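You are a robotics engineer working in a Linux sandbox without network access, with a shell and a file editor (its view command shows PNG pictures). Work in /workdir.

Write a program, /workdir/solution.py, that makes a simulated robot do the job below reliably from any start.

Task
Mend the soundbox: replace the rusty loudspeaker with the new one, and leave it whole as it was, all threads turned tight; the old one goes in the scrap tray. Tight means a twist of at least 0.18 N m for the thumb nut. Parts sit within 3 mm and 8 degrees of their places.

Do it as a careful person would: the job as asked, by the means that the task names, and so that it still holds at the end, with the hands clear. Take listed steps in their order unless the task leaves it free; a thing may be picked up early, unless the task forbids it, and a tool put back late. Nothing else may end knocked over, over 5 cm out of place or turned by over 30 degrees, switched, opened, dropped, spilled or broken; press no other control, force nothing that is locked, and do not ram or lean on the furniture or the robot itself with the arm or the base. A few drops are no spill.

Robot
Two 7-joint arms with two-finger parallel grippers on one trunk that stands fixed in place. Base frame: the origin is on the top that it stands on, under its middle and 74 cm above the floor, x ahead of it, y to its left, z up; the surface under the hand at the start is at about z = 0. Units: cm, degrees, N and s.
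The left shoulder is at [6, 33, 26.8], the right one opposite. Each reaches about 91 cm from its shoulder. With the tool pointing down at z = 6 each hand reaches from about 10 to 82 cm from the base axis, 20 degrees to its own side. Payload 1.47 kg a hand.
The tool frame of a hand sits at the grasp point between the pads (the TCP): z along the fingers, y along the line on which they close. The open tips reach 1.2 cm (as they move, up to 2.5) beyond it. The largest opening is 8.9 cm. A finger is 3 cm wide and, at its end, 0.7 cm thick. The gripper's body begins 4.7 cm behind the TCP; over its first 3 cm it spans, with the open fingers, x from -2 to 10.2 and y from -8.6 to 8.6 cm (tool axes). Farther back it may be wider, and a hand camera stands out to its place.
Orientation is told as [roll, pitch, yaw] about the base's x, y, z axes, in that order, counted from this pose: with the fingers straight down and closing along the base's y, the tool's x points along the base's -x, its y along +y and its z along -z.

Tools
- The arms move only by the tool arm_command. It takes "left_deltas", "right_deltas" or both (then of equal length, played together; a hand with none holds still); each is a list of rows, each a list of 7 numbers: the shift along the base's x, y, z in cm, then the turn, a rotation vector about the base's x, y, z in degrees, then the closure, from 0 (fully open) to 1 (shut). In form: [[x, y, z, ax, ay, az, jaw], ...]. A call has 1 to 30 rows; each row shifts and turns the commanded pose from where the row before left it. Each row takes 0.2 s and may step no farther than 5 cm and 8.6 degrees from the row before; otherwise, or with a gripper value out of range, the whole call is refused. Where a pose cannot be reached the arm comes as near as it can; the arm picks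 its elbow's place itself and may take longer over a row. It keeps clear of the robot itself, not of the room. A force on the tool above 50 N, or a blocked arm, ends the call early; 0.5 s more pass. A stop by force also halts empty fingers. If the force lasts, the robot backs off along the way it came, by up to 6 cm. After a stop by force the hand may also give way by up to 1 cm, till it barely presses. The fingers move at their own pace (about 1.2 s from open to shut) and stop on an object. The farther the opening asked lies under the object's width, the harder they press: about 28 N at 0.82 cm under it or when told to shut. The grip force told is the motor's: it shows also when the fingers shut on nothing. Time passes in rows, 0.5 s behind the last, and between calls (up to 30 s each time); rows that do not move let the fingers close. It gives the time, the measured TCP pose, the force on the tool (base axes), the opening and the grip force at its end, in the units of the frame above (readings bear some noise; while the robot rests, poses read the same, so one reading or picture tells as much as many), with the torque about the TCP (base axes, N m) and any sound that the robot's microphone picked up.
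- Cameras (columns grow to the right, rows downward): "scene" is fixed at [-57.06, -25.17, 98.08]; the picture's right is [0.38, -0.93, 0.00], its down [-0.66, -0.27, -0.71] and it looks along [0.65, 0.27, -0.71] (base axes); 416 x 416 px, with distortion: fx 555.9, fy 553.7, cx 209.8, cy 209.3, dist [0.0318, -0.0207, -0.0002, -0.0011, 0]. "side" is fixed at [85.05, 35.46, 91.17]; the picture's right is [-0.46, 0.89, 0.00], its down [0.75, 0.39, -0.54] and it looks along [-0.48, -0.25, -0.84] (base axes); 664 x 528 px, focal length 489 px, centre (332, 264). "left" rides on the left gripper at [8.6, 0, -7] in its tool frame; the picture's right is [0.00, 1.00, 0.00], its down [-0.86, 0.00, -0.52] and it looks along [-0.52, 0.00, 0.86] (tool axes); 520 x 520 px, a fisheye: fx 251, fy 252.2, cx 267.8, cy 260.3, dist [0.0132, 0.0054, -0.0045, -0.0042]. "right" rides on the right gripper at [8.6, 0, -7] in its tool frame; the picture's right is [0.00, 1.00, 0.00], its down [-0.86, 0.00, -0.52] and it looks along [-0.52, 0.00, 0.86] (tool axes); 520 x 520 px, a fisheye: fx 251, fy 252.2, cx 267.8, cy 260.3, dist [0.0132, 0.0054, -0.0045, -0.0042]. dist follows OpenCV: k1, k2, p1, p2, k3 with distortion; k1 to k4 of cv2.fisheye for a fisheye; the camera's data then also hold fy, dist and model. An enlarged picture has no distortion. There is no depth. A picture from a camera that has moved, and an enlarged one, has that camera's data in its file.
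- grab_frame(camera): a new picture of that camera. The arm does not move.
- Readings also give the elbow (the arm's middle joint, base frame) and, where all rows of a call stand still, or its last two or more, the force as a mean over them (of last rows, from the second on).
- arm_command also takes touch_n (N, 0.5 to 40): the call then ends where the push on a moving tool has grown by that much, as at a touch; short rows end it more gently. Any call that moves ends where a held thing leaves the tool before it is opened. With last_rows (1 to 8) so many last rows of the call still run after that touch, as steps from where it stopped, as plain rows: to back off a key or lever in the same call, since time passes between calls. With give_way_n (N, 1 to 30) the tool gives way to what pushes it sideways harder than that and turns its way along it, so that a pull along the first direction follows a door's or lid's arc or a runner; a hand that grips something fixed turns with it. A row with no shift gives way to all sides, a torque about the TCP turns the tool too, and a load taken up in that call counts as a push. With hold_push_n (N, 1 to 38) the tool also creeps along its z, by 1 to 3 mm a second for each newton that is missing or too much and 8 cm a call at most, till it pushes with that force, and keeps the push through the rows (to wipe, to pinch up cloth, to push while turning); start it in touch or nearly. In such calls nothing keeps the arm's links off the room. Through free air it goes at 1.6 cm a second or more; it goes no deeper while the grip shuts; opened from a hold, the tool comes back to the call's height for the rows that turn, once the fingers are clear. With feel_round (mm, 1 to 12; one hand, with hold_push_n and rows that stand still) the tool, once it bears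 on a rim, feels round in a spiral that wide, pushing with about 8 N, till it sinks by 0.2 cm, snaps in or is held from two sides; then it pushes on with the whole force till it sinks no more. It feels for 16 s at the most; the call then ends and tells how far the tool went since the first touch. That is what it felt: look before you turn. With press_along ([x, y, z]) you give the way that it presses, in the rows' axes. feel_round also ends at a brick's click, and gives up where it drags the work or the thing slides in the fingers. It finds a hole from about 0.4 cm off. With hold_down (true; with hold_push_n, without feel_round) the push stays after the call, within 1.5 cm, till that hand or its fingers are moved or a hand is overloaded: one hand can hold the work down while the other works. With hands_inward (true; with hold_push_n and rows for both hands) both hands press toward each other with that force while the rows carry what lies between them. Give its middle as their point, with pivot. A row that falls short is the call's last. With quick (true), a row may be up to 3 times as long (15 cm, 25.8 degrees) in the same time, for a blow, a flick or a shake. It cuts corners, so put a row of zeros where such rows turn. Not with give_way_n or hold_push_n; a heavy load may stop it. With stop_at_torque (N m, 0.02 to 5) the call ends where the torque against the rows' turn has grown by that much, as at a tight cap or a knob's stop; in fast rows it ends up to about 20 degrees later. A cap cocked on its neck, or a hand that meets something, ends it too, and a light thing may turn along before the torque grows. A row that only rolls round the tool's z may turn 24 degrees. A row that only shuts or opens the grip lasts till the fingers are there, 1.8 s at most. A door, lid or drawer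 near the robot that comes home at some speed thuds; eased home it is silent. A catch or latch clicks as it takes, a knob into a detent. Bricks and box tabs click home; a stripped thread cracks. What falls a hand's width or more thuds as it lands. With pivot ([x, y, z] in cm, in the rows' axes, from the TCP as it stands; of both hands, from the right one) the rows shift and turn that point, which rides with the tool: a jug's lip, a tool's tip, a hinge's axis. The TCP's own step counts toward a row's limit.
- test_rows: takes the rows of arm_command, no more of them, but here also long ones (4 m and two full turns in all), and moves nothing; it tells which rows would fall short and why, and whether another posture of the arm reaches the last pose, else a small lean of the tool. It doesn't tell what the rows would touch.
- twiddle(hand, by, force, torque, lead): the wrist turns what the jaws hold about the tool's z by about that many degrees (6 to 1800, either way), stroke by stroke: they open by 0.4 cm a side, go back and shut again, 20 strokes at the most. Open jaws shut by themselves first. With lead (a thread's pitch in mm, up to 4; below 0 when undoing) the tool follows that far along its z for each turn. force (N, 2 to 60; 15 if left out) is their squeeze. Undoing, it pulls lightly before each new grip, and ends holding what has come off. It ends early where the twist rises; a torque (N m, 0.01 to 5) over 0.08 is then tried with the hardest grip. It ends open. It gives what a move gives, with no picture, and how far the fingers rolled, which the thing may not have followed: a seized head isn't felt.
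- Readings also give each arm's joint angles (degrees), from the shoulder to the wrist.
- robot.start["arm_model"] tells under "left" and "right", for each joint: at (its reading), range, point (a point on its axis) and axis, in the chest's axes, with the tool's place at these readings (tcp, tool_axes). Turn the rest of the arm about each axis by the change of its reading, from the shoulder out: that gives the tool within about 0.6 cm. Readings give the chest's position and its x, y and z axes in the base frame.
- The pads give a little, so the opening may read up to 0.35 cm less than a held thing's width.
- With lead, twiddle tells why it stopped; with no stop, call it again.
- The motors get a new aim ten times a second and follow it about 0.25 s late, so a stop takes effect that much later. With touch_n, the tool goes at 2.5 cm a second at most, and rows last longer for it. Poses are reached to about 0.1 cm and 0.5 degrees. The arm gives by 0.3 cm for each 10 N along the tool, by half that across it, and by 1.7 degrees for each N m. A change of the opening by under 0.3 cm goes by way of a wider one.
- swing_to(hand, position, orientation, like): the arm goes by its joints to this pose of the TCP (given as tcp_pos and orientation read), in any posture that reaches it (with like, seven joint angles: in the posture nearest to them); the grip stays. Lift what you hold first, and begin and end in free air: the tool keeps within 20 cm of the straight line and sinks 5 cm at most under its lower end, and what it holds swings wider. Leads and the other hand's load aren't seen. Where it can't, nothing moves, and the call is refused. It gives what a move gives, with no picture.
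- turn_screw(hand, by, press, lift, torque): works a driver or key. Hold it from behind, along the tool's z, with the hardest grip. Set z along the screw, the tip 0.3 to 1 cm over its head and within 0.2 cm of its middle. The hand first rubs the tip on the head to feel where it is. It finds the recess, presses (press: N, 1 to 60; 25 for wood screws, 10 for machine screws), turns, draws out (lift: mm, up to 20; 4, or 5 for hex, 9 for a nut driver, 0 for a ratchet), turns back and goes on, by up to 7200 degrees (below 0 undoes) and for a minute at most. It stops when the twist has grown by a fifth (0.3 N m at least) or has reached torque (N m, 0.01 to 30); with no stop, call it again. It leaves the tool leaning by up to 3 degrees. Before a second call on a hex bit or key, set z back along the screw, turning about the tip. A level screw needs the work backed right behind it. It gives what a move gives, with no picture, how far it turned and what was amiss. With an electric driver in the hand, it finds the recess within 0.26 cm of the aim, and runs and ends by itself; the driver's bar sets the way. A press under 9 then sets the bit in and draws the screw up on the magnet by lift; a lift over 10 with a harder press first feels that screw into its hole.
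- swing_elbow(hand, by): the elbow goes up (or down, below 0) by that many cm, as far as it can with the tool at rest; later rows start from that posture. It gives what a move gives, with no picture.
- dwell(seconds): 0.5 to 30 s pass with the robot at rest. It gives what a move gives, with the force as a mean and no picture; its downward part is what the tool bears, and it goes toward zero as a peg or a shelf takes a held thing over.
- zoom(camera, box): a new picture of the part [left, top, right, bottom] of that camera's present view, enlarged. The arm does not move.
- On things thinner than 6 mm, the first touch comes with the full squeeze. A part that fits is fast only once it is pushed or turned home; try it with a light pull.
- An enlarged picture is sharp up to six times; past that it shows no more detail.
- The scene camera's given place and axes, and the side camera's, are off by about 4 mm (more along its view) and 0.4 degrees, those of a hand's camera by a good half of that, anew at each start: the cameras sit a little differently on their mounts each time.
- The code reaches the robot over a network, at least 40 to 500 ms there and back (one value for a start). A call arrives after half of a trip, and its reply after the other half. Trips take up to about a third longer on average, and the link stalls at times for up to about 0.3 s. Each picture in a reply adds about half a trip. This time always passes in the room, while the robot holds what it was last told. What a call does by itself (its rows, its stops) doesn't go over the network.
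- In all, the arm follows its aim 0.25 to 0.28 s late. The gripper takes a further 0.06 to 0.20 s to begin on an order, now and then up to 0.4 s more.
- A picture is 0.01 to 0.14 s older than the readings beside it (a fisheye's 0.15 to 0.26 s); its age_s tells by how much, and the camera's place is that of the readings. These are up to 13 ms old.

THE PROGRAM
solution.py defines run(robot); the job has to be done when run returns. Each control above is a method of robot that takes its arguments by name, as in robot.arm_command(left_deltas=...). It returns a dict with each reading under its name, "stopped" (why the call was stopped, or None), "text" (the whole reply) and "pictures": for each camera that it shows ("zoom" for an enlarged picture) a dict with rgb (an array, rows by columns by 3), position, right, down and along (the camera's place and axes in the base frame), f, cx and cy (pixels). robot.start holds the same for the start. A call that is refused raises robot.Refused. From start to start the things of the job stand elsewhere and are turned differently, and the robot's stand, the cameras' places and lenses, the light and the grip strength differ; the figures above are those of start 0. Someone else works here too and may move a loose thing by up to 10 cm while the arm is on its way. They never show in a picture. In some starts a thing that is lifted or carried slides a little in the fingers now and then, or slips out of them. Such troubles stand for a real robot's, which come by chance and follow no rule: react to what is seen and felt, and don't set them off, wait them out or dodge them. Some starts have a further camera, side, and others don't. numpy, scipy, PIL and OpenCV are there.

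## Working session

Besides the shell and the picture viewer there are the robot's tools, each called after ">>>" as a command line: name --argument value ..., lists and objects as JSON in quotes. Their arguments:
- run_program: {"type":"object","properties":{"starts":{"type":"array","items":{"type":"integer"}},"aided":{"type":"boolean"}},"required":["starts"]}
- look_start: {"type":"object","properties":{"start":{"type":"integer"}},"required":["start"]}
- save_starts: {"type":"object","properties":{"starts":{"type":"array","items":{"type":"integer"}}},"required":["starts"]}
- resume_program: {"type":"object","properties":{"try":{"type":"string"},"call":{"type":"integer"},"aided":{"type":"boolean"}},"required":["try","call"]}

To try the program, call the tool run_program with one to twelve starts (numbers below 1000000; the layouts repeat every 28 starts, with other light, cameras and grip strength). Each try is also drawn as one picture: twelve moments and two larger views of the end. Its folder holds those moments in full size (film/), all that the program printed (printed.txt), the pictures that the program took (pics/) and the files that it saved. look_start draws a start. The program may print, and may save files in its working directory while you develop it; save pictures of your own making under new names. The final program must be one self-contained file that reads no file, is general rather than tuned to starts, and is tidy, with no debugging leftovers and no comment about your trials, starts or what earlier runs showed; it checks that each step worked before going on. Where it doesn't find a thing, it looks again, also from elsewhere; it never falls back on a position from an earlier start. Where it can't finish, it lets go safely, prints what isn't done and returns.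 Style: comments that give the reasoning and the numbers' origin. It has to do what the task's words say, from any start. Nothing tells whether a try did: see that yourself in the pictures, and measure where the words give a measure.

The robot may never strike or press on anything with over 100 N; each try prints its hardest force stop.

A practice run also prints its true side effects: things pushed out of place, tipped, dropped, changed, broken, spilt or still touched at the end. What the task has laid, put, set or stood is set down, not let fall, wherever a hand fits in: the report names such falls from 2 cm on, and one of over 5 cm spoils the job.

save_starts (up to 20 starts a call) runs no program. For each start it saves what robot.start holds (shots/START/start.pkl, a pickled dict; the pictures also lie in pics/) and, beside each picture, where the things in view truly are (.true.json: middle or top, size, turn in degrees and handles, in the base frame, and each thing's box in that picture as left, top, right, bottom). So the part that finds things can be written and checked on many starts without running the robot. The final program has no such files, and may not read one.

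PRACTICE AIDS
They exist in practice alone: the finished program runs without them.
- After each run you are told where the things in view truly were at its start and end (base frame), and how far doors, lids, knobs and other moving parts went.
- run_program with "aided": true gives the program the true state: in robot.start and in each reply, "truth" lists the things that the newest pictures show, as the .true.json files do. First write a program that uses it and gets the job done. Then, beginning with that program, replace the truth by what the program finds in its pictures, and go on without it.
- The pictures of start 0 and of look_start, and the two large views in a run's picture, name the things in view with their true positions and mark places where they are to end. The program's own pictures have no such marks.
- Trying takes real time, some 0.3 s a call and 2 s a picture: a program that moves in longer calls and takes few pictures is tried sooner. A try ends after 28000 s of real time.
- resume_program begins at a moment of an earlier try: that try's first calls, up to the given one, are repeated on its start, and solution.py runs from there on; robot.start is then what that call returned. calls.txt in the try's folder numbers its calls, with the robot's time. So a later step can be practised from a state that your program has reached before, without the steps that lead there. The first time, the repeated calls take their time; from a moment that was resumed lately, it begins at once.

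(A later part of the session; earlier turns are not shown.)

```bash
cd /workdir && cat src/d_arm.py src/e_job.py
```

```text
# ---------------------------------------------------------------------------------------------------------------------
# The table and the arms
# ---------------------------------------------------------------------------------------------------------------------


HIGH = 39.0  # a TCP height that clears the leaflet (26.5) with a part in the hand

# Bulges of a way (outward from the shoulder, upward, in roll) that take the hand round its arm's base or the mast.
STRAIGHT = (0, 0, 0)
DETOURS = list(product((0, 7, -5), (0, 8), (0, 80, -80)))


class Setback(Exception):
    """A step did not work out; it may be tried again after a new look."""


class Table:
    """A map, in cells of 1 cm, of where bare table was seen. The room is tight, so it also stands in for the walls."""

    def __init__(self, free_points):
        x, y = np.meshgrid(np.arange(-30.0, 100), np.arange(-90.0, 90), indexing="ij")
        self.points = np.dstack([x, y, 0 * x])
        self.bare = np.zeros(x.shape, bool)
        self.free_points = np.array(free_points)
        self.bounds = ConvexHull(self.free_points).equations

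    def in_sight(self, view, slant):
        steep = norm(self.points[..., :2] - view.eye[:2], axis=2) < view.eye[2] * math.tan(math.radians(slant))
        return steep & view.sees(self.points.reshape(-1, 3)).reshape(steep.shape)

    def add(self, view):
        bare = self.in_sight(view, 65) & view.shows("table", self.points)
        self.bare |= ndimage.binary_opening(ndimage.binary_closing(bare), np.ones((5, 5)))
        # Walls are flat, so none stands between two places that are free.
        self.bounds = ConvexHull(np.r_[self.points[self.bare][:, :2], self.free_points]).equations

    def room(self, xy):
        """How far a point is from the nearest place where a wall could be."""
        return -(self.bounds[:, :2] @ xy[:2] + self.bounds[:, 2]).max()

    def under(self, things, margin):
        return np.any([(abs(apply(inv(thing.pose), self.points)[..., :2]) < thing.size[:2] / 2 + margin).all(2) for thing in things], 0)

    def hidden(self, things):
        """The large patches of the table ahead of the robot that none of the things accounts for, as the leaflet's."""
        sides = ConvexHull(self.points[self.bare][:, :2]).equations
        hidden = (self.points[..., :2] @ sides[:, :2].T + sides[:, 2] < 0).all(2) & (self.points[..., 0] > 16)
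        hidden &= ~self.bare & ~self.under(things, 2)
        return hidden & ndimage.binary_dilation(ndimage.binary_opening(hidden, np.ones((11, 11))), iterations=6)

    def distance(self, cells):
        """A function that tells how far points in plan are from the nearest of the cells."""
        field = ndimage.distance_transform_edt(~cells)
        return lambda xy: ndimage.map_coordinates(field, np.moveaxis(xy[..., :2] - self.points[0, 0, :2], -1, 0), order=1)


class Arm:
    """One arm. Its hand's turn about the vertical is planned as a roll: 0 with the camera away from the shoulder."""

    def __init__(self, robot, readings, name):
        self.robot, self.readings, self.name = robot, readings, name
        self.side = 1 if name == "left" else -1
        self.shoulder = np.array(robot.start["arm_model"][name]["point"][0][:2])
        self.closure, self.other = 0.0, None
        self.mount, self.focal_share = CAMERA_MOUNT, 1.0

    def call(self, control, **arguments):
        """Calls a control that moves this arm; returns why it stopped, or an empty text."""
        reply = getattr(self.robot, control)(**arguments)
        self.readings.update(reply)
        log_call(self, control, arguments, reply)  #DBG
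        return reply["stopped"] or ""

    @property
    def gap(self):
        return self.readings[self.name + "_finger_gap"]

    @property
    def pose(self):
        T = pose(self.readings[self.name + "_tcp_pos"])
        T[:3, :3] = Rotation.from_euler("xyz", self.readings[self.name + "_orientation"], degrees=True).as_matrix()
        return T

    def polar(self, T):
        """A hand pose's bearing and distance from the shoulder, and its roll."""
        dx, dy = T[:2, 3] - self.shoulder
        bearing = math.degrees(math.atan2(dy, dx))
        return bearing, math.hypot(dx, dy), wrap(yaw_of(T) - bearing + 180)

    def from_polar(self, bearing, distance, z, roll):
        return pose([*(self.shoulder + distance * heading(bearing)), z], roll + bearing - 180)

    @property
    def roll(self):
        """The present roll; the last joint tells which way round it is counted."""
        joint = self.side * self.readings[self.name + "_joint angles"][6]
        return joint + wrap(self.polar(self.pose)[2] - joint)

    def elbow(self, T):
        """Where the raised elbow is, from the arm model's links (29.8 and 35.1, and 7.6 across the wrist)."""
        bearing, distance, _ = self.polar(T @ WRIST)
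        out, up = distance - 7.6, (T @ WRIST)[2, 3] - 26.8
        span = math.hypot(out, up)
        opening = math.acos(np.clip((29.8 ** 2 + span ** 2 - 35.1 ** 2) / (2 * 29.8 * span), -1, 1))
        forward, rise = 29.8 * heading(math.degrees(math.atan2(up, out) + opening))
        return np.r_[self.shoulder + forward * heading(bearing), 26.8 + rise]

    def skeleton(self, T):
        """The camera's place, and then points along the hand and the forearm."""
        wrist = (T @ WRIST)[:3, 3]
        return np.r_[[(T @ CAMERA_MOUNT)[:3, 3]], np.linspace(T[:3, 3], wrist, 4), np.linspace(wrist, self.elbow(T), 5)]

    def clearance(self, T, table):
        """The room left to the walls, with the gripper's two sides, the camera, the wrist and the elbow taken as balls."""
        centres = [*apply(T, [(0, 5.5, 7), (0, -5.5, 7), CAMERA_MOUNT[:3, 3], WRIST[:3, 3]]), self.elbow(T)]
        return min(table.room(centre) - radius for centre, radius in zip(centres, (4, 4, 4, 9.5, 12)))

    def way(self, goals, step, bulge):
        """Poses through the goals along straight lines, never past the roll's end. The first is bowed by bulge."""
        start, roll, poses = self.pose, self.roll, [self.pose]
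        for goal in goals:
            goal_roll = self.polar(goal)[2]
            leans = [six_of(T @ pose(yaw=-yaw_of(T)))[3:] for T in (start, goal)]

            def between(share):
                out, up, extra_roll = np.multiply(bulge, math.sin(math.pi * share))
                T = pose(start[:3, 3] + share * (goal[:3, 3] - start[:3, 3]))
                T[:3, 3] += [*(out * heading(self.polar(T)[0])), up]
                rolled = np.clip(roll + share * (goal_roll - roll) + extra_roll, min(-120, roll, goal_roll), max(120, roll, goal_roll))
                turned = pose(yaw=rolled + self.polar(T)[0] - 180)
                return nudge([*T[:3, 3], *(leans[0] + share * (leans[1] - leans[0]))]) @ turned

            shares = np.linspace(0, 1, 25)
            steps = differences([between(share) for share in shares])
            effort = np.maximum(norm(steps[:, :3], axis=1) / step, norm(steps[:, 3:], axis=1) / 7.5) + 1e-6
            effort = np.r_[0, np.cumsum(effort)]
            marks = np.linspace(0, effort[-1], math.ceil(effort[-1]) + 1)[1:]
            poses += [between(share) for share in np.interp(marks, effort, shares)]
            start, roll, bulge = goal, goal_roll, STRAIGHT
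        return poses

    def can(self, goals, bulge=STRAIGHT):
        """Whether a way is open. The robot's own test leaves out the cameras, so these are kept 12 from the other arm."""
        way, theirs = self.way(goals, 4, bulge), self.other.skeleton(self.other.pose)
        gaps = [norm(np.r_[mine - theirs[0], theirs - mine[0]], axis=1).min() for mine in map(self.skeleton, way)]
        if min(gaps) < min(12, gaps[0] - 0.5):
            log("   cannot", self.name, "cameras", r2([gaps[0], min(gaps)]))  #DBG
            return False
        rows = differences(way)
        batch = math.ceil(len(rows) / 30)
        merged = [[*part[:, :3].sum(0), *total_turn(part[:, 3:]), self.closure]
                  for part in np.split(rows, range(batch, len(rows), batch))]
        reply = self.robot.test_rows(**{self.name + "_deltas": np.array(merged).tolist()})
        log_test(self, goals, reply)  #DBG
        return "every row is in reach" in reply["text"]

    def play(self, rows, **options):
        """Runs rows. Returns whether the touch asked for ended them; any other stop is a setback."""
        rows = np.c_[rows, np.full(len(rows), self.closure)]
        for first in range(0, len(rows), 30):
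            stopped = self.call("arm_command", **{self.name + "_deltas": rows[first:first + 30].tolist()}, **options)
            if "as much as was asked" in stopped:
                return True
            if stopped:
                raise Setback(f"the {self.name} arm was stopped: {stopped}")
        return False

    def move(self, *goals, step=3.0, bulge=STRAIGHT, **options):
        # A still row at the end lets the arm come to rest before a picture is taken.
        touched = self.play(np.r_[differences(self.way(goals, step, bulge)), np.zeros((1, 6))], **options)
        if not touched and norm(self.pose[:3, 3] - goals[-1][:3, 3]) > 1.0:
            raise Setback(f"the {self.name} arm fell short of its aim")
        return touched

    def rise(self, z, **options):
        """Goes straight up to a height, if it is lower."""
        by = z - self.pose[2, 3]
        count = math.ceil(by / 2.5)
        return by > 0.3 and self.play([[0, 0, by / count, 0, 0, 0]] * count, **options)

    def settle(self, goal, within):
        """The joints move in jumps of up to 1 mm at the hand, so small corrections are repeated till one lands well."""
        self.move(goal, step=0.5)
        for _ in range(8):
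            error = differences([self.pose, goal])[0]
            if norm(error[:2]) + abs(math.radians(error[5])) * STUD_X / 2 < within:
                return
            self.play([error * 0.7])

    def spread(self, gap):
        """Opens the fingers to a gap; 0 grips with the full force."""
        self.closure = closure_for(gap)
        self.play(np.zeros((1, 6)))

    def unwind(self):
        """Goes up high, and swings into the posture with the elbow over the shoulder and the wrist off its roll's end."""
        self.rise(HIGH)
        bearing, distance, _ = self.polar(self.pose)
        roll = np.clip(self.roll, -120, 120)
        goal = self.from_polar(bearing, max(distance - 3, 25), self.pose[2, 3], roll)
        stopped = self.call("swing_to", hand=self.name, position=goal[:3, 3].tolist(),
                            orientation=[0.0, 0.0, wrap(yaw_of(goal))],
                            like=[-self.side * bearing, -35, 0, 130, 0, 85, self.side * roll])
        if stopped:
            raise Setback(f"the {self.name} arm was stopped: {stopped}")


def closure_for(gap):
    return float(np.clip(1 - gap / 8.85, 0, 1))


def differences(poses):
    """The shifts and turns, in the base's axes, from each pose to the next."""
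    poses = np.array(poses)
    turns = Rotation.from_matrix(poses[1:, :3, :3] @ poses[:-1, :3, :3].transpose(0, 2, 1))
    return np.c_[np.diff(poses[:, :3, 3], axis=0), turns.as_rotvec(degrees=True)]


def total_turn(turns):
    total = np.eye(4)
    for turn in turns:
        total = nudge([0, 0, 0, *turn]) @ total
    return six_of(total)[3:]


def raised(T, by):
    return pose((0, 0, by)) @ T


def at_height(T, z):
    return raised(T, z - T[2, 3])

# ---------------------------------------------------------------------------------------------------------------------
# Seeing
# ---------------------------------------------------------------------------------------------------------------------

CLEAR = STUD_TOP + 2.5  # the height at which fingertips and carried parts pass over the work
GOOD_EDGES = 0.62  # a thing in plain view shows over 0.7 of its edges, a wrong guess seldom over 0.5


class Bench:
    """The robot at its table: what is where, and how to look at it and get to it."""

    def __init__(self, robot):
        self.robot, self.readings = robot, dict(robot.start)
        self.arms = {name: Arm(robot, self.readings, name) for name in ("left", "right")}
        self.arm = self.arms["left"]
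        self.arm.other, self.arms["right"].other = self.arms["right"], self.arm
        self.panel, self.tray, self.cover, self.strap = make_panel(), make_tray(), make_cover(), make_strap()
        self.old, self.new = make_speaker("rusty loudspeaker", "rust"), make_speaker("new loudspeaker", "brass")
        self.nuts = [make_nut(), make_nut()]
        self.things = [self.panel, self.tray, self.cover, self.strap, self.old, self.new, *self.nuts]
        # The parts on the panel, each with its place in the panel's axes.
        self.built = {part: pose((0, 0, part.seat)) for part in (self.old, self.strap, self.cover)}
        self.built.update({nut: pose((x, 0, nut.seat)) for nut, x in zip(self.nuts, (STUD_X, -STUD_X))})
        self.carried, self.held = None, None  # the part in the hand, and its pose in the hand's axes
        self.calibrated = False

        views = {name: View(picture) for name, picture in robot.start["pictures"].items()}
        self.table_colours = {name: view.table_colour for name, view in views.items()}
        # The room is open right behind the robot, where the cameras are, and where the hands start.
        free = [(-25, 45), (-25, -45), *(view.eye[:2] for view in views.values())]
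        free += [arm.pose[:2, 3] + 7 * heading(angle) for arm in self.arms.values() for angle in range(0, 360, 45)]
        self.table = Table(free)
        for name, view in views.items():
            self.table.add(self.mounted(view, name))

    def mounted(self, view, camera):
        """Gives a hand camera's view its calibration and its fingers. The TCP's reading is truer than its told place."""
        if camera in self.arms:
            arm = self.arms[camera]
            view.hand = view.camera @ inv(CAMERA_MOUNT)
            view.hand[:3, 3] = arm.pose[:3, 3]
            view.camera, view.focal = view.hand @ arm.mount, view.focal * arm.focal_share
            view.screens = [(hand_shape(arm.gap), view.hand)]
        return view

    def wide(self, camera):
        picture = self.robot.grab_frame(camera=camera)["pictures"][camera]
        view = self.mounted(View(picture, self.table_colours[camera]), camera)
        self.table.add(view)
        return view

    def enlarged(self, points, camera=None):
        """An enlarged picture that takes in the points, or None where most of them are out of that camera's field."""
        camera = camera or self.arm.name
        lens = View(self.robot.start["pictures"][camera], self.table_colours[camera])
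        if camera in self.arms:
            lens.camera = self.arms[camera].pose @ self.arms[camera].mount
        if not lens.inside(lens.project(points.mean(0)), 25) or lens.inside(lens.project(points)).mean() < 0.5:
            return None
        # The enlargement is a flat picture that spans the box's corners; 45 degrees off the axis it grows too coarse.
< truncated lines 293-294 >
...np.maximum(local[:, 2:], 1)
        limit = max(1.0, abs(flat.mean(0)).max() + 0.4)
        flat = np.clip(flat, -limit, limit)
        middle, half = (flat.min(0) + flat.max(0)) / 2, max(np.ptp(flat, axis=0).max() / 2, 0.09)
        corners = lens.project(apply(lens.camera, np.c_[rectangle(2 * half, 2 * half, *middle), np.ones(4)]), limit=1.4)
        size = lens.rgb.shape[1::-1]
        box = np.r_[np.clip(np.sort(corners, axis=0)[1], 0, size), np.clip(np.sort(corners, axis=0)[2], 0, size)]
        picture = self.robot.zoom(camera=camera, box=box.tolist())
        return self.mounted(View(picture["pictures"]["zoom"], self.table_colours[camera]), camera)

    def screens(self, thing, T):
        """What may hide a thing at the pose T: the part in the hand, and what is built on the panel."""
        screens = [(self.carried, self.arm.pose @ self.held)] if self.carried not in (None, thing) else []
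        panel = T if thing is self.panel else self.panel.pose
        if panel is not None:
            screens += [(part, panel @ place) for part, place in self.built.items() if part is not thing]
            screens += [(self.panel, panel)] * (thing is not self.panel)
        return screens

    def note(self, thing, T):
        """Keeps a thing's new pose, with the same end first as before."""
        if thing.pose is not None:
            T = T @ pose(yaw=round((yaw_of(thing.pose) - yaw_of(T)) / thing.symmetry) * thing.symmetry)
        thing.pose = T
        if thing is self.panel:
            for part, place in self.built.items():
                part.pose = T @ place

    def recognise(self, thing, view, guesses, freedom):
        """Fits a thing in a picture, and keeps its pose if edges and colours both bear it out."""
        screens = self.screens(thing, guesses[0])
        T, edges = best_fit(view, thing, guesses, freedom, screens)
        if thing in self.nuts and tilt_of(T) > 20:
            # The guesses can't cover every turn of a leaning nut about its own axis.
            T, edges = best_fit(view, thing, [T @ pose(yaw=yaw) for yaw in (0, 8, 15, 22)], freedom, screens)
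        colours = colour_score(view, thing, T, self.screens(thing, T))
        log_fit(self, view, thing, T, edges, colours)  #DBG
        if edges < GOOD_EDGES or edges + colours < 1.3:
            return False
        rest = thing.seat if thing in self.built else 0
        resting = not thing.width or abs(T[2, 3] - rest) < 0.25 and tilt_of(T) < 3
        # During the calibration the camera's error in distance is left in the pose: the next picture will show it too.
        if resting and (self.calibrated or thing is not self.panel):
            T = at_known_height(view, thing, T, rest, screens)
        self.note(thing, T)
        return True

    def check(self, thing, view=None):
        """Looks whether a thing is about where it should be, and measures it there."""
        view = view or self.enlarged(thing.corners(thing.pose, 1.2))
        freedom = LOOSE if thing.width else FLAT
        if thing in self.nuts and tilt_of(thing.pose) < 5:
            freedom = (0.6, 0.6, 0.2, 2, 2, 8)
        shifts = [(0, 0, 0), (0.6, 0, 0), (-0.6, 0, 0), (0, 0.6, 0), (0, -0.6, 0)]
        if not thing.width:
            # Seen from afar, the panel and the tray are told worst along their length and in height.
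            shifts += [(1.8, 0, 0), (-1.8, 0, 0), (0, 0, 0.4), (0, 0, -0.4)]
        guesses = [thing.pose @ pose(shift, yaw) for shift in shifts for yaw in (0, 15)[:1 + (thing in self.nuts)]]
        return view is not None and self.recognise(thing, view, guesses, freedom)

    def is_mistaken(self, thing, T, view):
        """Whether a nut at the pose T would be in line with the other nut, or with the brass of the new speaker."""
        if thing not in self.nuts:
            return False
        others = [apply(nut.pose, NUT_MIDDLE) for nut in self.nuts if nut is not thing]
        others += [apply(self.new.pose, (x, 0, 1)) for x in (-5, 0, 5)] * (self.new not in self.built)
        ray = apply(T, NUT_MIDDLE) - view.eye
        return norm(np.cross(others - view.eye, ray), axis=1).min() < 2 * norm(ray)

    def spot(self, thing, view, camera):
        """Seeks a thing in a wide picture, and enlarges the likeliest places to make sure."""
        near, radius = ((35, 0), 62) if thing.pose is None else (thing.pose[:3, 3], 40)
        found = search(view, thing, near, radius)
        if self.panel.pose is not None and thing.width:
            # A part that has slipped may have come to lie on the work.
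            top = max([self.panel.size[2]] + [part.seat + min(part.size[2], 4.5) for part in self.built if part.seat < thing.seat])
            found += search(view, thing, self.panel.pose[:3, 3], 10, top, 2)
        ranked = []
        for score, T in found:
            if not self.is_mistaken(thing, T, view):
                guesses = leanings(view, thing, T)[::3] if thing.width else [T]
                ranked.append((score + best_fit(view, thing, guesses, LOOSE if thing.width else FLAT, self.screens(thing, T))[1] / 2, T))
        for _, T in sorted(ranked, key=lambda entry: -entry[0])[:2]:
            close = self.enlarged(thing.corners(T, 3), camera)
            if close is None:
                continue
            for _, T in search(close, thing, T[:3, 3], 3, T[2, 3], 1):
                if self.is_mistaken(thing, T, close):
                    continue
                turned = [T @ pose((x, 0, 0), yaw) for x in (0, 0.5, -0.5) for yaw in (0, 7, -7)]
                if thing.width and self.recognise(thing, close, leanings(close, thing, T) + turned, LOOSE):
                    return True
                if not thing.width and self.recognise(thing, close, turned, FLAT):
                    return True
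        return False

    def find(self, things, arms):
        """Looks for things through every camera, and then from new viewpoints with the given arms."""
        missing, unseen = list(things), norm(self.table.points[..., :2] - (25, 0), axis=2) < 60
        cameras = sorted(self.table_colours, key=lambda name: (name != self.arm.name, name not in self.arms))
        for _ in range(7):
            for camera in cameras:
                view = self.wide(camera)
                missing = [thing for thing in missing if not self.spot(thing, view, camera)]
                if not missing:
                    return
                if camera in self.arms:
                    unseen &= ~self.table.in_sight(view, 40)
            cameras = [self.change_viewpoint(arms, unseen).name]
        raise Setback(f"the {missing[0].name} is nowhere to be seen")

    def change_viewpoint(self, arms, unseen):
        """Takes one of the hands to the safe pose that shows most of what is unseen; returns its arm."""
        lens, options = View(self.robot.start["pictures"]["left"], np.zeros(3)), []
        cells = self.table.points[unseen & ndimage.binary_fill_holes(ndimage.binary_dilation(self.table.bare, iterations=8))][::7]
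        for arm, bearing, distance, roll in product(arms, range(-90, 91, 18), (26, 36, 48), (-110, -55, 0, 55, 110)):
            goal = arm.from_polar(bearing, distance, HIGH, roll)
            if arm.clearance(goal, self.table) > 1:
                lens.camera = goal @ CAMERA_MOUNT
                steep = norm(cells[:, :2] - lens.eye[:2], axis=1) < 0.8 * lens.eye[2]
                options.append(((steep & (lens.project(cells)[:, 1] < 340) & lens.sees(cells)).sum(), arm, goal))
        for arm in arms:
            arm.rise(HIGH)
        for _, arm, goal in sorted(options, key=lambda option: -option[0])[:25]:
            if arm.can([goal]):
                arm.move(goal)
                return arm
        raise Setback("there is no safe place to look from")

    # -----------------------------------------------------------------------------------------------------------------
    # Getting about
    # -----------------------------------------------------------------------------------------------------------------

    def awkwardness(self, T):
        """0 for an easy hand pose; it grows with the roll, near the ends of the reach and near walls."""
        arm = self.arm
        _, distance, roll = arm.polar(T @ WRIST)
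        cost = (roll / 130) ** 4 + max(0, 24 - distance) / 4 + max(0, distance - 62) / 6
        return cost + max(0, -arm.clearance(raised(T, 8), self.table))

    def obstruction(self, hand, gap, part):
        """How deep the hand, at a pose and an opening, would be in the table or in things other than a part."""
        points = apply(hand, hand_underside(gap))
        others = [thing for thing in self.things if thing is not part and norm(thing.pose[:2, 3] - hand[:2, 3]) < 25]
        return max([0.1 - points[:, 2].min(), 0] + [thing.depth(apply(inv(thing.pose), points)) for thing in others])

    def make_way(self, sites):
        """Parks the idle arm high, clear of the walls, and far from the lines along which the other one reaches."""
        idle, options = self.arm.other, []
        reach = np.concatenate([np.linspace(self.arm.shoulder, site[:2], 12) for site in sites])
        for bearing, distance, roll in product(range(-90, 91, 10), (23, 28, 34, 42), (-100, -50, 0, 50, 100)):
            goal = idle.from_polar(bearing, distance, HIGH + 9, roll)
            if idle.clearance(goal, self.table) > 1:
                room = min(norm(reach - point[:2], axis=1).min() for point in (goal[:, 3], (goal @ CAMERA_MOUNT)[:, 3]))
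                options.append((min(room, 34) - 0.05 * norm(goal[:2, 3] - idle.pose[:2, 3]) - 0.005 * abs(roll - idle.roll), goal))
        for _, goal in sorted(options, key=lambda option: -option[0])[:20]:
            if idle.can([goal]):
                idle.move(goal)
                return

    def travel_height(self):
        lowest = self.carried.corners(self.held)[:, 2].min() if self.carried else 0
        return CLEAR + max(2.5, -lowest)

    def go(self, options):
        """Of some options, each a pose to go to and those to follow, goes to the first within reach, and returns it."""
        arm = self.arm
        sites = [arm.pose[:, 3], self.panel.pose[:, 3], options[0][0][:, 3]]
        for remedy, bulges in ((None, [STRAIGHT, (7, 0, 0)]), (lambda: self.make_way(sites), DETOURS), (arm.unwind, DETOURS)):
            if remedy:
                remedy()
            for (hover, *goals), bulge in product(options, bulges):
                near = norm(hover[:2, 3] - arm.pose[:2, 3]) < 1.5
                z = max(hover[2, 3], arm.pose[2, 3] if near or arm.pose[2, 3] > 26 else self.travel_height())
                arm.rise(z)
                start, way = arm.pose, [at_height(hover, z), hover]
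                if arm.can(way + goals, bulge):
                    # Where a wall could be, the hand goes slowly and stops at a touch.
                    gently = {"touch_n": 10} if arm.clearance(hover, self.table) < 0 else {}
                    log("   WALL", round(arm.clearance(hover, self.table), 1)) if gently else 0  #DBG
                    if arm.move(*way, bulge=bulge, **gently):
                        arm.move(start)
                        raise Setback("the hand has touched something on its way")
                    return (hover, *goals)
        raise Setback("the place is out of reach")

    def begin(self):
        """Finds the work, chooses the arm for it, and calibrates that arm's camera."""
        for arm in self.arms.values():
            # The wrists start near the end of their roll, where the elbow would swing out to make up for it.
            arm.unwind()
        self.find([self.panel, self.new, self.tray], list(self.arms.values()))
        sites = [thing.pose[:, 3] for thing in (*self.nuts, self.new, self.tray)]

        def unfitness(arm):
            distances = np.array([norm(site[:2] - arm.shoulder) for site in sites])
            return (np.maximum(20 - distances, 0) * 4 + np.maximum(distances - 55, 0)).sum() + distances.mean() / 10

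        self.arm = min(self.arms.values(), key=unfitness)
        self.make_way(sites)
        self.calibrate()

    def view_panel(self, roll=None, shift=0.0, z=19.0):
        """Brings the camera over the panel, from where all its outline shows, and measures it; returns the picture."""
        for _ in range(3):
            middle = pose([*self.panel.pose[:2, 3], z], yaw_of(self.panel.pose))
            if roll is None:
                poses = sorted((middle, middle @ pose(yaw=180)), key=self.awkwardness)
            else:
                poses = [self.arm.from_polar(*self.arm.polar(middle)[:2], z, share * roll) for share in (1, 0.5, 0)]
            self.go([[T @ pose((x, y, 0))] for T in poses for x, y in ((4, shift), (0, 0))])
            view = self.enlarged(self.panel.corners(self.panel.pose, 0.5))
            if self.check(self.panel, view):
                return view
            self.find([self.panel], [self.arm])
        raise Setback("the panel could not be measured")

    def calibrate(self):
        """The camera sits some mm off its told place. Its true mount is the one with which all views of the box agree."""
        arm, seen = self.arm, []
        sense = 1 if arm.roll > 0 else -1
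        for roll, shift, z in ((85, 0, 29), (85, 0, 16), (30, 4, 16), (-30, -4, 16), (-85, 0, 19)):
            view = self.view_panel(sense * roll, shift, z)
            # Each view is first fitted freely on its own, to find out which edge is which.
            for thing in (self.panel, self.cover):
                screens = self.screens(thing, thing.pose)
                T, _ = fit([view], thing, thing.pose, (0.5, 0.5, 0.5, 0.5, 0.5, 2), screens, (10, 6, 4, 3, 2))
                seen.append((thing, Edges(view, thing, T, screens, 8).match(2), view.focal))

        level = pose([*self.panel.pose[:2, 3], 0], yaw_of(self.panel.pose))

        def misfit(x):
            panel = level @ pose((x[7], x[8], 0), x[9])
            poses = {self.panel: panel, self.cover: panel @ pose((x[10], x[11], self.cover.seat), x[12])}
            errors = [x[:7] / [0.3, 0.3, 0.5, 0.3, 0.3, 0.3, 0.005]]
            for thing, edges, focal in seen:
                edges.view.focal = focal * (1 + x[6])
                errors.append(edges.misfit(poses[thing], edges.view.hand @ CAMERA_MOUNT @ nudge(x[:6])) * edges.trust ** 0.5)
            return np.concatenate(errors)

        result = least_squares(misfit, np.zeros(13), loss="soft_l1", x_scale=[1] * 6 + [0.01] + [1] * 6, max_nfev=30)
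        log("calibration", r2(result.x[:6]), round(result.x[6], 4), r2(result.x[7:]), np.percentile(abs(result.fun), 85).round(2))  #DBG
        if np.percentile(abs(result.fun), 85) > 1.5:
            raise Setback("the views of the box disagree, as if it had been moved in between")
        arm.mount, arm.focal_share, self.calibrated = CAMERA_MOUNT @ nudge(result.x[:6]), 1 + result.x[6], True
        self.note(self.panel, level @ pose((*result.x[7:9], 0), result.x[9]))
```

```bash
cd /workdir && cat src/a_geo.py src/b_view.py
```

```text
import math
from itertools import product

import cv2
import numpy as np
from scipy import ndimage
from scipy.optimize import least_squares
from scipy.spatial import ConvexHull
from scipy.spatial.transform import Rotation

# ---------------------------------------------------------------------------------------------------------------------
# Poses: 4 x 4 matrices, lengths in cm, angles in degrees
# ---------------------------------------------------------------------------------------------------------------------


def pose(xyz=(0, 0, 0), yaw=0.0):
    """A level pose."""
    return nudge([*xyz, 0, 0, yaw])


def nudge(six):
    """The pose made of a shift and a rotation vector."""
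    T = np.eye(4)
    T[:3, :3] = cv2.Rodrigues(np.radians(np.asarray(six[3:], float)))[0]
    T[:3, 3] = six[:3]
    return T


def pitched(angle, about=(0, 0, 0)):
    """The turn about a line along y through a point."""
    return pose(about) @ nudge([0, 0, 0, 0, angle, 0]) @ inv(pose(about))


def six_of(T):
    return np.r_[T[:3, 3], Rotation.from_matrix(T[:3, :3]).as_rotvec(degrees=True)]


def apply(T, points):
    return np.asarray(points, float) @ T[:3, :3].T + T[:3, 3]


def yaw_of(T):
    return math.degrees(math.atan2(T[1, 0], T[0, 0]))


def tilt_of(T):
    return math.degrees(math.acos(np.clip(T[2, 2], -1, 1)))


def wrap(angle, period=360):
    return (angle + period / 2) % period - period / 2


def heading(angle):
    return np.array([math.cos(math.radians(angle)), math.sin(math.radians(angle))])


inv = np.linalg.inv
norm = np.linalg.norm

# A hand's pose is kept as the robot tells it: level at yaw 0 when the fingers point down and close along y. In these
# axes z runs back from the fingers to the wrist, and the camera is on the -x side (the data sheet's mount, turned).
CAMERA_MOUNT = np.array([[0, 0.8558, 0.5173, -8.6], [1, 0, 0, 0], [0, 0.5173, -0.8558, 7.0], [0, 0, 0, 1]])
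WRIST = pose((0, 0, 24.7))

# ---------------------------------------------------------------------------------------------------------------------
# Shapes: convex prisms that hide what lies behind them, and the edges by which they are recognised
# ---------------------------------------------------------------------------------------------------------------------

# Steps in (red, green, blue) across an edge.
ANY, LIGHTER, DARKER, REDDER, YELLOWER = (0, 0, 0), (1, 1, 1), (-1, -1, -1), (1, -1, 0), (1, 0, -1.6)


def rectangle(length, width, x=0.0, y=0.0):
    return np.array([[1, -1], [1, 1], [-1, 1], [-1, -1]]) * [length / 2, width / 2] + [x, y]


def oval(length, width=None, x=0.0, corners=24):
    angles = (np.arange(corners) + 0.5) * 2 * np.pi / corners
    return np.c_[np.cos(angles) * length / 2 + x, np.sin(angles) * (width or length) / 2]


def outward(outline):
    """The outward normals of an anticlockwise outline's sides."""
    sides = np.roll(outline, -1, 0) - outline
    return np.c_[sides[:, 1], -sides[:, 0], np.zeros(len(sides))] / norm(sides, axis=1)[:, None]


class Shape:
    """A thing's solids and edges, in its own axes: x along its length, z up, the origin under its middle."""

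    def __init__(self):
        self.solids = []
        self.edges = np.zeros((0, 16))

    def solid(self, outline, low, high, top=1.0, sides=0.0, foot=0.0, shades=(ANY, ANY, ANY)):
        """Adds a prism; top, sides and foot weigh its edges, of which the lower ones count only at its image's border.

        shades are those of its top against the background, of its top against a side, and of a side at its foot.
        """
        normals, up = outward(outline), np.array([0, 0, 1])
        planes = np.c_[normals, -(normals[:, :2] * outline).sum(1)]
        self.solids.append(np.r_[planes, [[0, 0, 1, -high], [0, 0, -1, low]]])
        for i, (corner, after) in enumerate(zip(outline, np.roll(outline, -1, 0))):
            self.edge([*corner, high], [*after, high], top, up, normals[i], shades[0])
            self.edge([*corner, high], [*after, high], top / 2, up, -normals[i], shades[1])
            self.edge([*corner, low], [*after, low], foot, normals[i], -up, shades[2])
            self.edge([*corner, low], [*corner, high], sides, normals[i], normals[i - 1])
        return self

    def mark(self, outline, z, weight=1.0, shade=ANY):
        """Adds an anticlockwise outline on a face; shade says how its inside differs from what is around it."""
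        for corner, after in zip(outline, np.roll(outline, -1, 0)):
            self.edge([*corner, z], [*after, z], weight, [0, 0, 1], [0, 0, 0], shade)
        return self

    def edge(self, start, end, weight, face, other_face, shade=ANY):
        """Adds an edge, which shows when just one of the two faces is turned to the eye."""
        if weight:
            self.edges = np.r_[self.edges, [[*start, *end, *face, *other_face, weight, *shade]]]

    def hides(self, eye, points):
        """Which of the points (own axes) lie behind a solid, seen from the eye."""
        hidden = np.zeros(len(points), bool)
        for planes in self.solids:
            at_eye = planes[:, :3] @ eye + planes[:, 3] + 0.01
            at_point = points @ planes[:, :3].T + planes[:, 3] + 0.01
            crossing = at_eye / (at_eye - at_point + 1e-12)
            enter = np.where(at_eye > 0, np.where(at_point < 0, crossing, 2), 0).max(1)
            leave = np.where((at_eye <= 0) & (at_point > 0), crossing, 1).min(1)
            hidden |= enter < leave
        return hidden

    def depth(self, points, margin=0.15):
        """How far the deepest of the points (own axes) lies under the top of a solid."""
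        depth = 0.0
        for planes in self.solids:
            beyond = points @ planes[:-1, :3].T + planes[:-1, 3]
            depth = max(depth, -beyond[(beyond[:, :-1] < margin).all(1), -1].min(initial=0))
        return depth

    def samples(self, eye, spacing):
        """Points along the edges that face the eye, with their directions, weights and shades."""
        start, end = self.edges[:, :3], self.edges[:, 3:6]
        facing = [((eye - start) * self.edges[:, k:k + 3]).sum(1) > 0 for k in (6, 9)]
        length = norm(end - start, axis=1)
        count = np.where(facing[0] != facing[1], np.maximum(np.round(length / spacing), 1), 0).astype(int)
        which = np.repeat(np.arange(len(count)), count)
        share = (np.arange(len(which)) - np.repeat(np.cumsum(count) - count, count) + 0.5) / count[which]
        along = (end - start)[which]
        weight = self.edges[which, 12] * np.minimum(length / np.maximum(count, 1) / spacing, 1)[which]
        # Seen from below, an outline runs the other way round.
        shade = self.edges[which, 13:] * np.sign(eye[2] - start[which, 2:])
        return start[which] + share[:, None] * along, along / length[which, None], weight, shade


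def finger_reach(gap):
    """How far the tips stand beyond the TCP at an opening (measured on the table)."""
    return float(np.interp(gap, [2.7, 3.6, 4.4, 6.2, 8.85], [2.5, 2.47, 2.37, 2.07, 1.24]))


def hand_underside(gap):
    """Points on the lowest faces of the fingers, their links, the gripper's body, the camera and the wrist."""
    tip, half = -finger_reach(gap), gap / 2
    faces = [(-1.5, 1.5, half, half + 0.7, tip), (-1.5, 1.5, half, half + 1.7, tip + 1.7),
             (-2, 2, half, half + 4.2, tip + 3.8), (-2, 2, 0, half + 4.2, 4.7), (2, 10.2, 0, 2.6, 4.7),
             (-5, -2, 0, 4, 7.7)]
    return np.array([(x, side * y, z) for x0, x1, y0, y1, z in faces for side in (1, -1)
                     for x in -np.linspace(x0, x1, int((x1 - x0) / 0.6) + 2) for y in np.linspace(y0, y1, int((y1 - y0) / 0.6) + 2)])


def hand_shape(gap):
    """What the gripper hides from its own camera, a little oversize."""
    shape, tip = Shape(), -finger_reach(gap)
    for side, (width, thick, low) in product((1, -1), ((3.3, 1.0, -0.15), (3.0, 1.7, 1.6), (3.8, 4.5, 3.6))):
        shape.solid(rectangle(width, thick, 0, side * (gap / 2 - 0.08 + thick / 2)), tip + low, 8, top=0)
    return shape.solid(rectangle(8, 18, -0.4), 4.3, 9, top=0)

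# ---------------------------------------------------------------------------------------------------------------------
# Pictures, and fitting shapes to them
# ---------------------------------------------------------------------------------------------------------------------

# Ranges of log(red / green), log(blue / green) and log(green), each counted from the table's in the same camera, which
# takes out that camera's cast and brightness.
COLOURS = {
    "table": (-0.06, 0.04, -0.055, 0.045, -0.9, 0.8),
    "brown": (0.17, 0.45, -0.19, 0.06, -1.5, -0.1),
    "black": (-0.05, 0.2, -0.2, 0.25, -4, -0.35),
    "steel": (0.03, 0.13, 0.02, 0.16, -0.5, 1.2),
    "brass": (-0.05, 0.55, -4, -0.33, -1.6, 1.2),
    "glare": (-0.05, 0.25, -0.4, 0.16, 0.4, 2),
    "rust": (0.42, 1.3, -0.8, -0.12, -2.2, 0.2),
    "red": (0.55, 2.5, -0.2, 0.25, -2.2, 0.4),
    "tan": (0.14, 0.34, -0.36, -0.12, -0.6, 0.6),
}


class View:
    """A picture with its camera. screens are the (shape, pose) pairs known to stand in it, such as the own fingers."""

    def __init__(self, picture, table_colour=None):
        self.rgb = np.asarray(picture["rgb"], np.float32)
        self.camera = np.eye(4)
        self.camera[:3] = np.array([picture[k] for k in ("right", "down", "along", "position")]).T
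        self.camera[:3, :3] = Rotation.from_matrix(self.camera[:3, :3]).as_matrix()
        self.focal = np.array([picture["f"], picture.get("fy", picture["f"])])
        self.centre = np.array([picture["cx"], picture["cy"]]) - 0.5
        self.fisheye = picture.get("model") == "fisheye"
        self.dist = np.asarray(picture.get("dist", np.zeros(5)), float)
        self.screens = []
        light = np.log(cv2.GaussianBlur(self.rgb, (0, 0), 1) + 6)
        self.tints = np.dstack([light[..., 0] - light[..., 1], light[..., 2] - light[..., 1], light[..., 1]])
        self.table_colour = self.find_table_colour() if table_colour is None else table_colour

    def find_table_colour(self):
        """The table is the greenest of the large surfaces: of the common tints, that with the least red."""
        tints = self.tints[::9, ::9].reshape(-1, 3)
        tints = tints[(tints[:, 2] > np.log(60)) & (tints[:, 2] < np.log(245))]
        alike = (norm(tints[::4, None, :2] - tints[:, :2], axis=2) < 0.025).mean(1)
        common = tints[::4][alike >= min(0.06, alike.max())]
        colour = common[common[:, 0].argmin()]
        for _ in range(4):
            colour = np.median(tints[norm(tints[:, :2] - colour[:2], axis=1) < 0.03], axis=0)
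        return colour

    def shows(self, colours, points):
        """1 at the points where the picture has one of the colours, 0 at those where it hasn't."""
        tints = self.at(self.project(points), self.tints) - self.table_colour
        return np.any([((tints > COLOURS[c][::2]) & (tints < COLOURS[c][1::2])).all(-1) for c in colours.split()], 0)

    @property
    def eye(self):
        return self.camera[:3, 3]

    def project(self, points, camera=None, limit=1.08):
        """The pixels of points in the base frame; far outside the picture beyond the lens's field (limit, radians)."""
        local = apply(inv(self.camera if camera is None else camera), points)
        off_axis = norm(local[..., :2], axis=-1) + 1e-9
        angle = np.arctan2(off_axis, local[..., 2])
        if self.fisheye:
            radius = angle * np.polyval([*self.dist[::-1], 1], angle ** 2)
        else:
            radius = np.tan(np.minimum(angle, 1.1))
            radius = radius * np.polyval([self.dist[4], self.dist[1], self.dist[0], 1], np.minimum(radius, 0.7) ** 2)
        radius = np.where(angle < limit, radius, 9)
        return local[..., :2] * (radius / off_axis)[..., None] * self.focal + self.centre

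    def inside(self, pixels, margin=2):
        return ((pixels >= margin) & (pixels < np.array(self.rgb.shape[1::-1]) - margin)).all(-1)

    def at(self, pixels, image=None):
        """The picture's values (or those of an image of its size) at pixels in an array of any shape."""
        image = self.rgb if image is None else image
        count = pixels.size // 2
        padded = np.zeros((count // 1024 + 1, 1024, 2), np.float32)
        padded.reshape(-1, 2)[:count] = pixels.reshape(-1, 2)
        values = cv2.remap(image, padded, None, cv2.INTER_LINEAR, borderMode=cv2.BORDER_REPLICATE)
        return values.reshape(-1, *image.shape[2:])[:count].reshape(*pixels.shape[:-1], *image.shape[2:])

    def sees(self, points, screens=()):
        seen = self.inside(self.project(points))
        for shape, T in [*self.screens, *screens]:
            seen[seen] = ~shape.hides(apply(inv(T), self.eye), apply(inv(T), points[seen]))
        return seen

    def scale(self, point):
        """Pixels to the cm at a point."""
        return self.focal[0] / norm(point - self.eye)


class Edges:
    """The points on a shape's edges that a view should show, and where the picture really has an edge near each."""

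    def __init__(self, view, shape, T, screens=(), spacing=4.0):
        found = shape.samples(apply(inv(T), view.eye), spacing / view.scale(T[:3, 3]))
        seen = view.sees(apply(T, found[0]), [(shape, T), *screens])
        self.view = view
        self.points, along, self.weight, self.shade = (values[seen] for values in found)
        self.pixels = view.project(apply(T, self.points))
        tangent = view.project(apply(T, self.points + 0.02 * along)) - self.pixels
        self.tangent = tangent / (norm(tangent, axis=1)[:, None] + 1e-9)
        self.normal = self.tangent[:, ::-1] * [-1, 1]

    def strength(self, steps):
        """The size of colour steps; where it is known how the colour changes across an edge, only that part counts."""
        shade = self.shade[:, None] / (norm(self.shade, axis=1)[:, None, None] + 1e-9)
        return np.where(shade.any(2), (steps * shade).sum(2), norm(steps, axis=2))

    def match(self, reach):
        """Takes for each point the colour step across its edge, within reach pixels, that is both strong and near."""
        steps = np.arange(-reach - 2, reach + 2.01, 0.5)
        grid = (self.pixels[:, None, None] + steps[:, None, None] * self.normal[:, None, None]
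                + np.arange(-2, 3)[:, None] * self.tangent[:, None, None])
        patch = self.view.at(grid)
        profile = patch.mean(2)
        slope = (profile[:, 3:] - profile[:, :-3]) / 1.5
        offsets = (steps[3:] + steps[:-3]) / 2
        strength = self.strength(-slope).clip(0)
        # An edge that runs another way changes the picture along ours as well.
        askew = abs(self.strength(patch[:, :, 4] - patch[:, :, 0])) / 4
        askew = (askew[:, 2:-1] + askew[:, 1:-2]) / 2
        left, middle, right = strength[:, :-2], strength[:, 1:-1], strength[:, 2:]
        peak = (middle > left) & (middle >= right) & (middle > 1.5 + 2 * askew[:, 1:-1])
        merit = peak * np.sqrt(middle) * np.exp(-(offsets[1:-1] / reach) ** 2)
        rows, best = np.arange(len(merit)), merit.argmax(1)
        left, middle, right = left[rows, best], middle[rows, best], right[rows, best]
        self.offset = offsets[1:-1][best] + 0.25 * (right - left) / (2 * middle - left - right + 1e-6)
        self.matched = merit[rows, best] > 0
        self.trust = self.weight * self.matched * np.minimum(middle / 8, 1)
        self.target = self.pixels + self.offset[:, None] * self.normal
        return self

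    def misfit(self, T, camera=None):
        return ((self.view.project(apply(T, self.points), camera) - self.target) * self.normal).sum(1)


def fit(views, shape, T, freedom, screens=(), reaches=(8, 5, 3, 2, 2), spacing=4):
    """Moves a shape from the pose T till its edges lie on those of the pictures.

    freedom says how far the pose may be off (x, y, z in cm and three turns in degrees, own axes; 0 locks). Returns the
    pose and the share of the edges that the pictures bear out.
    """
    freedom, change = np.asarray(freedom, float), np.zeros(6)
    for reach in reaches:
        seen = [Edges(view, shape, T @ nudge(change * freedom), screens, spacing) for view in views]
        seen = [edges.match(reach) for edges in seen if len(edges.points) >= 10]
        if not seen:
            return T, 0.0

        def misfit(change):
            return np.concatenate([edges.misfit(T @ nudge(change * freedom)) for edges in seen])

        base = misfit(change)
        slopes = np.array([(misfit(change + 0.001 * unit) - base) / 0.001 for unit in np.eye(6)]).T
        # Neighbouring points err alike, so that ten of them count as one measurement good to a pixel.
        trust, step = np.concatenate([edges.trust for edges in seen]) / 10, np.zeros(6)
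        for width in (reach, reach / 2, reach / 3, reach / 4):
            weight = trust / (1 + ((base + slopes @ step) / width) ** 2) ** 2
            step = -np.linalg.solve(slopes.T * weight @ slopes + np.eye(6), slopes.T * weight @ base + change)
        change = change + step
    # An edge fits if it is within a pixel, plus 0.1 mm for what the shape leaves out.
    good = np.concatenate([edges.matched for edges in seen]) & (abs(base + slopes @ step) < 1 + 0.01 * views[0].scale(T[:3, 3]))
    # Both directions count alike, or a long thing that is off along its length would pass on its long sides alone.
    normal, weight = (np.concatenate([getattr(edges, name) for edges in seen]) for name in ("normal", "weight"))
    borne_out, expected = (np.linalg.det(normal.T * w @ normal + k * np.eye(2)) for w, k in ((weight * good, 0.5), (weight, 1)))
    return T @ nudge(change * freedom), math.sqrt(borne_out / expected)
```

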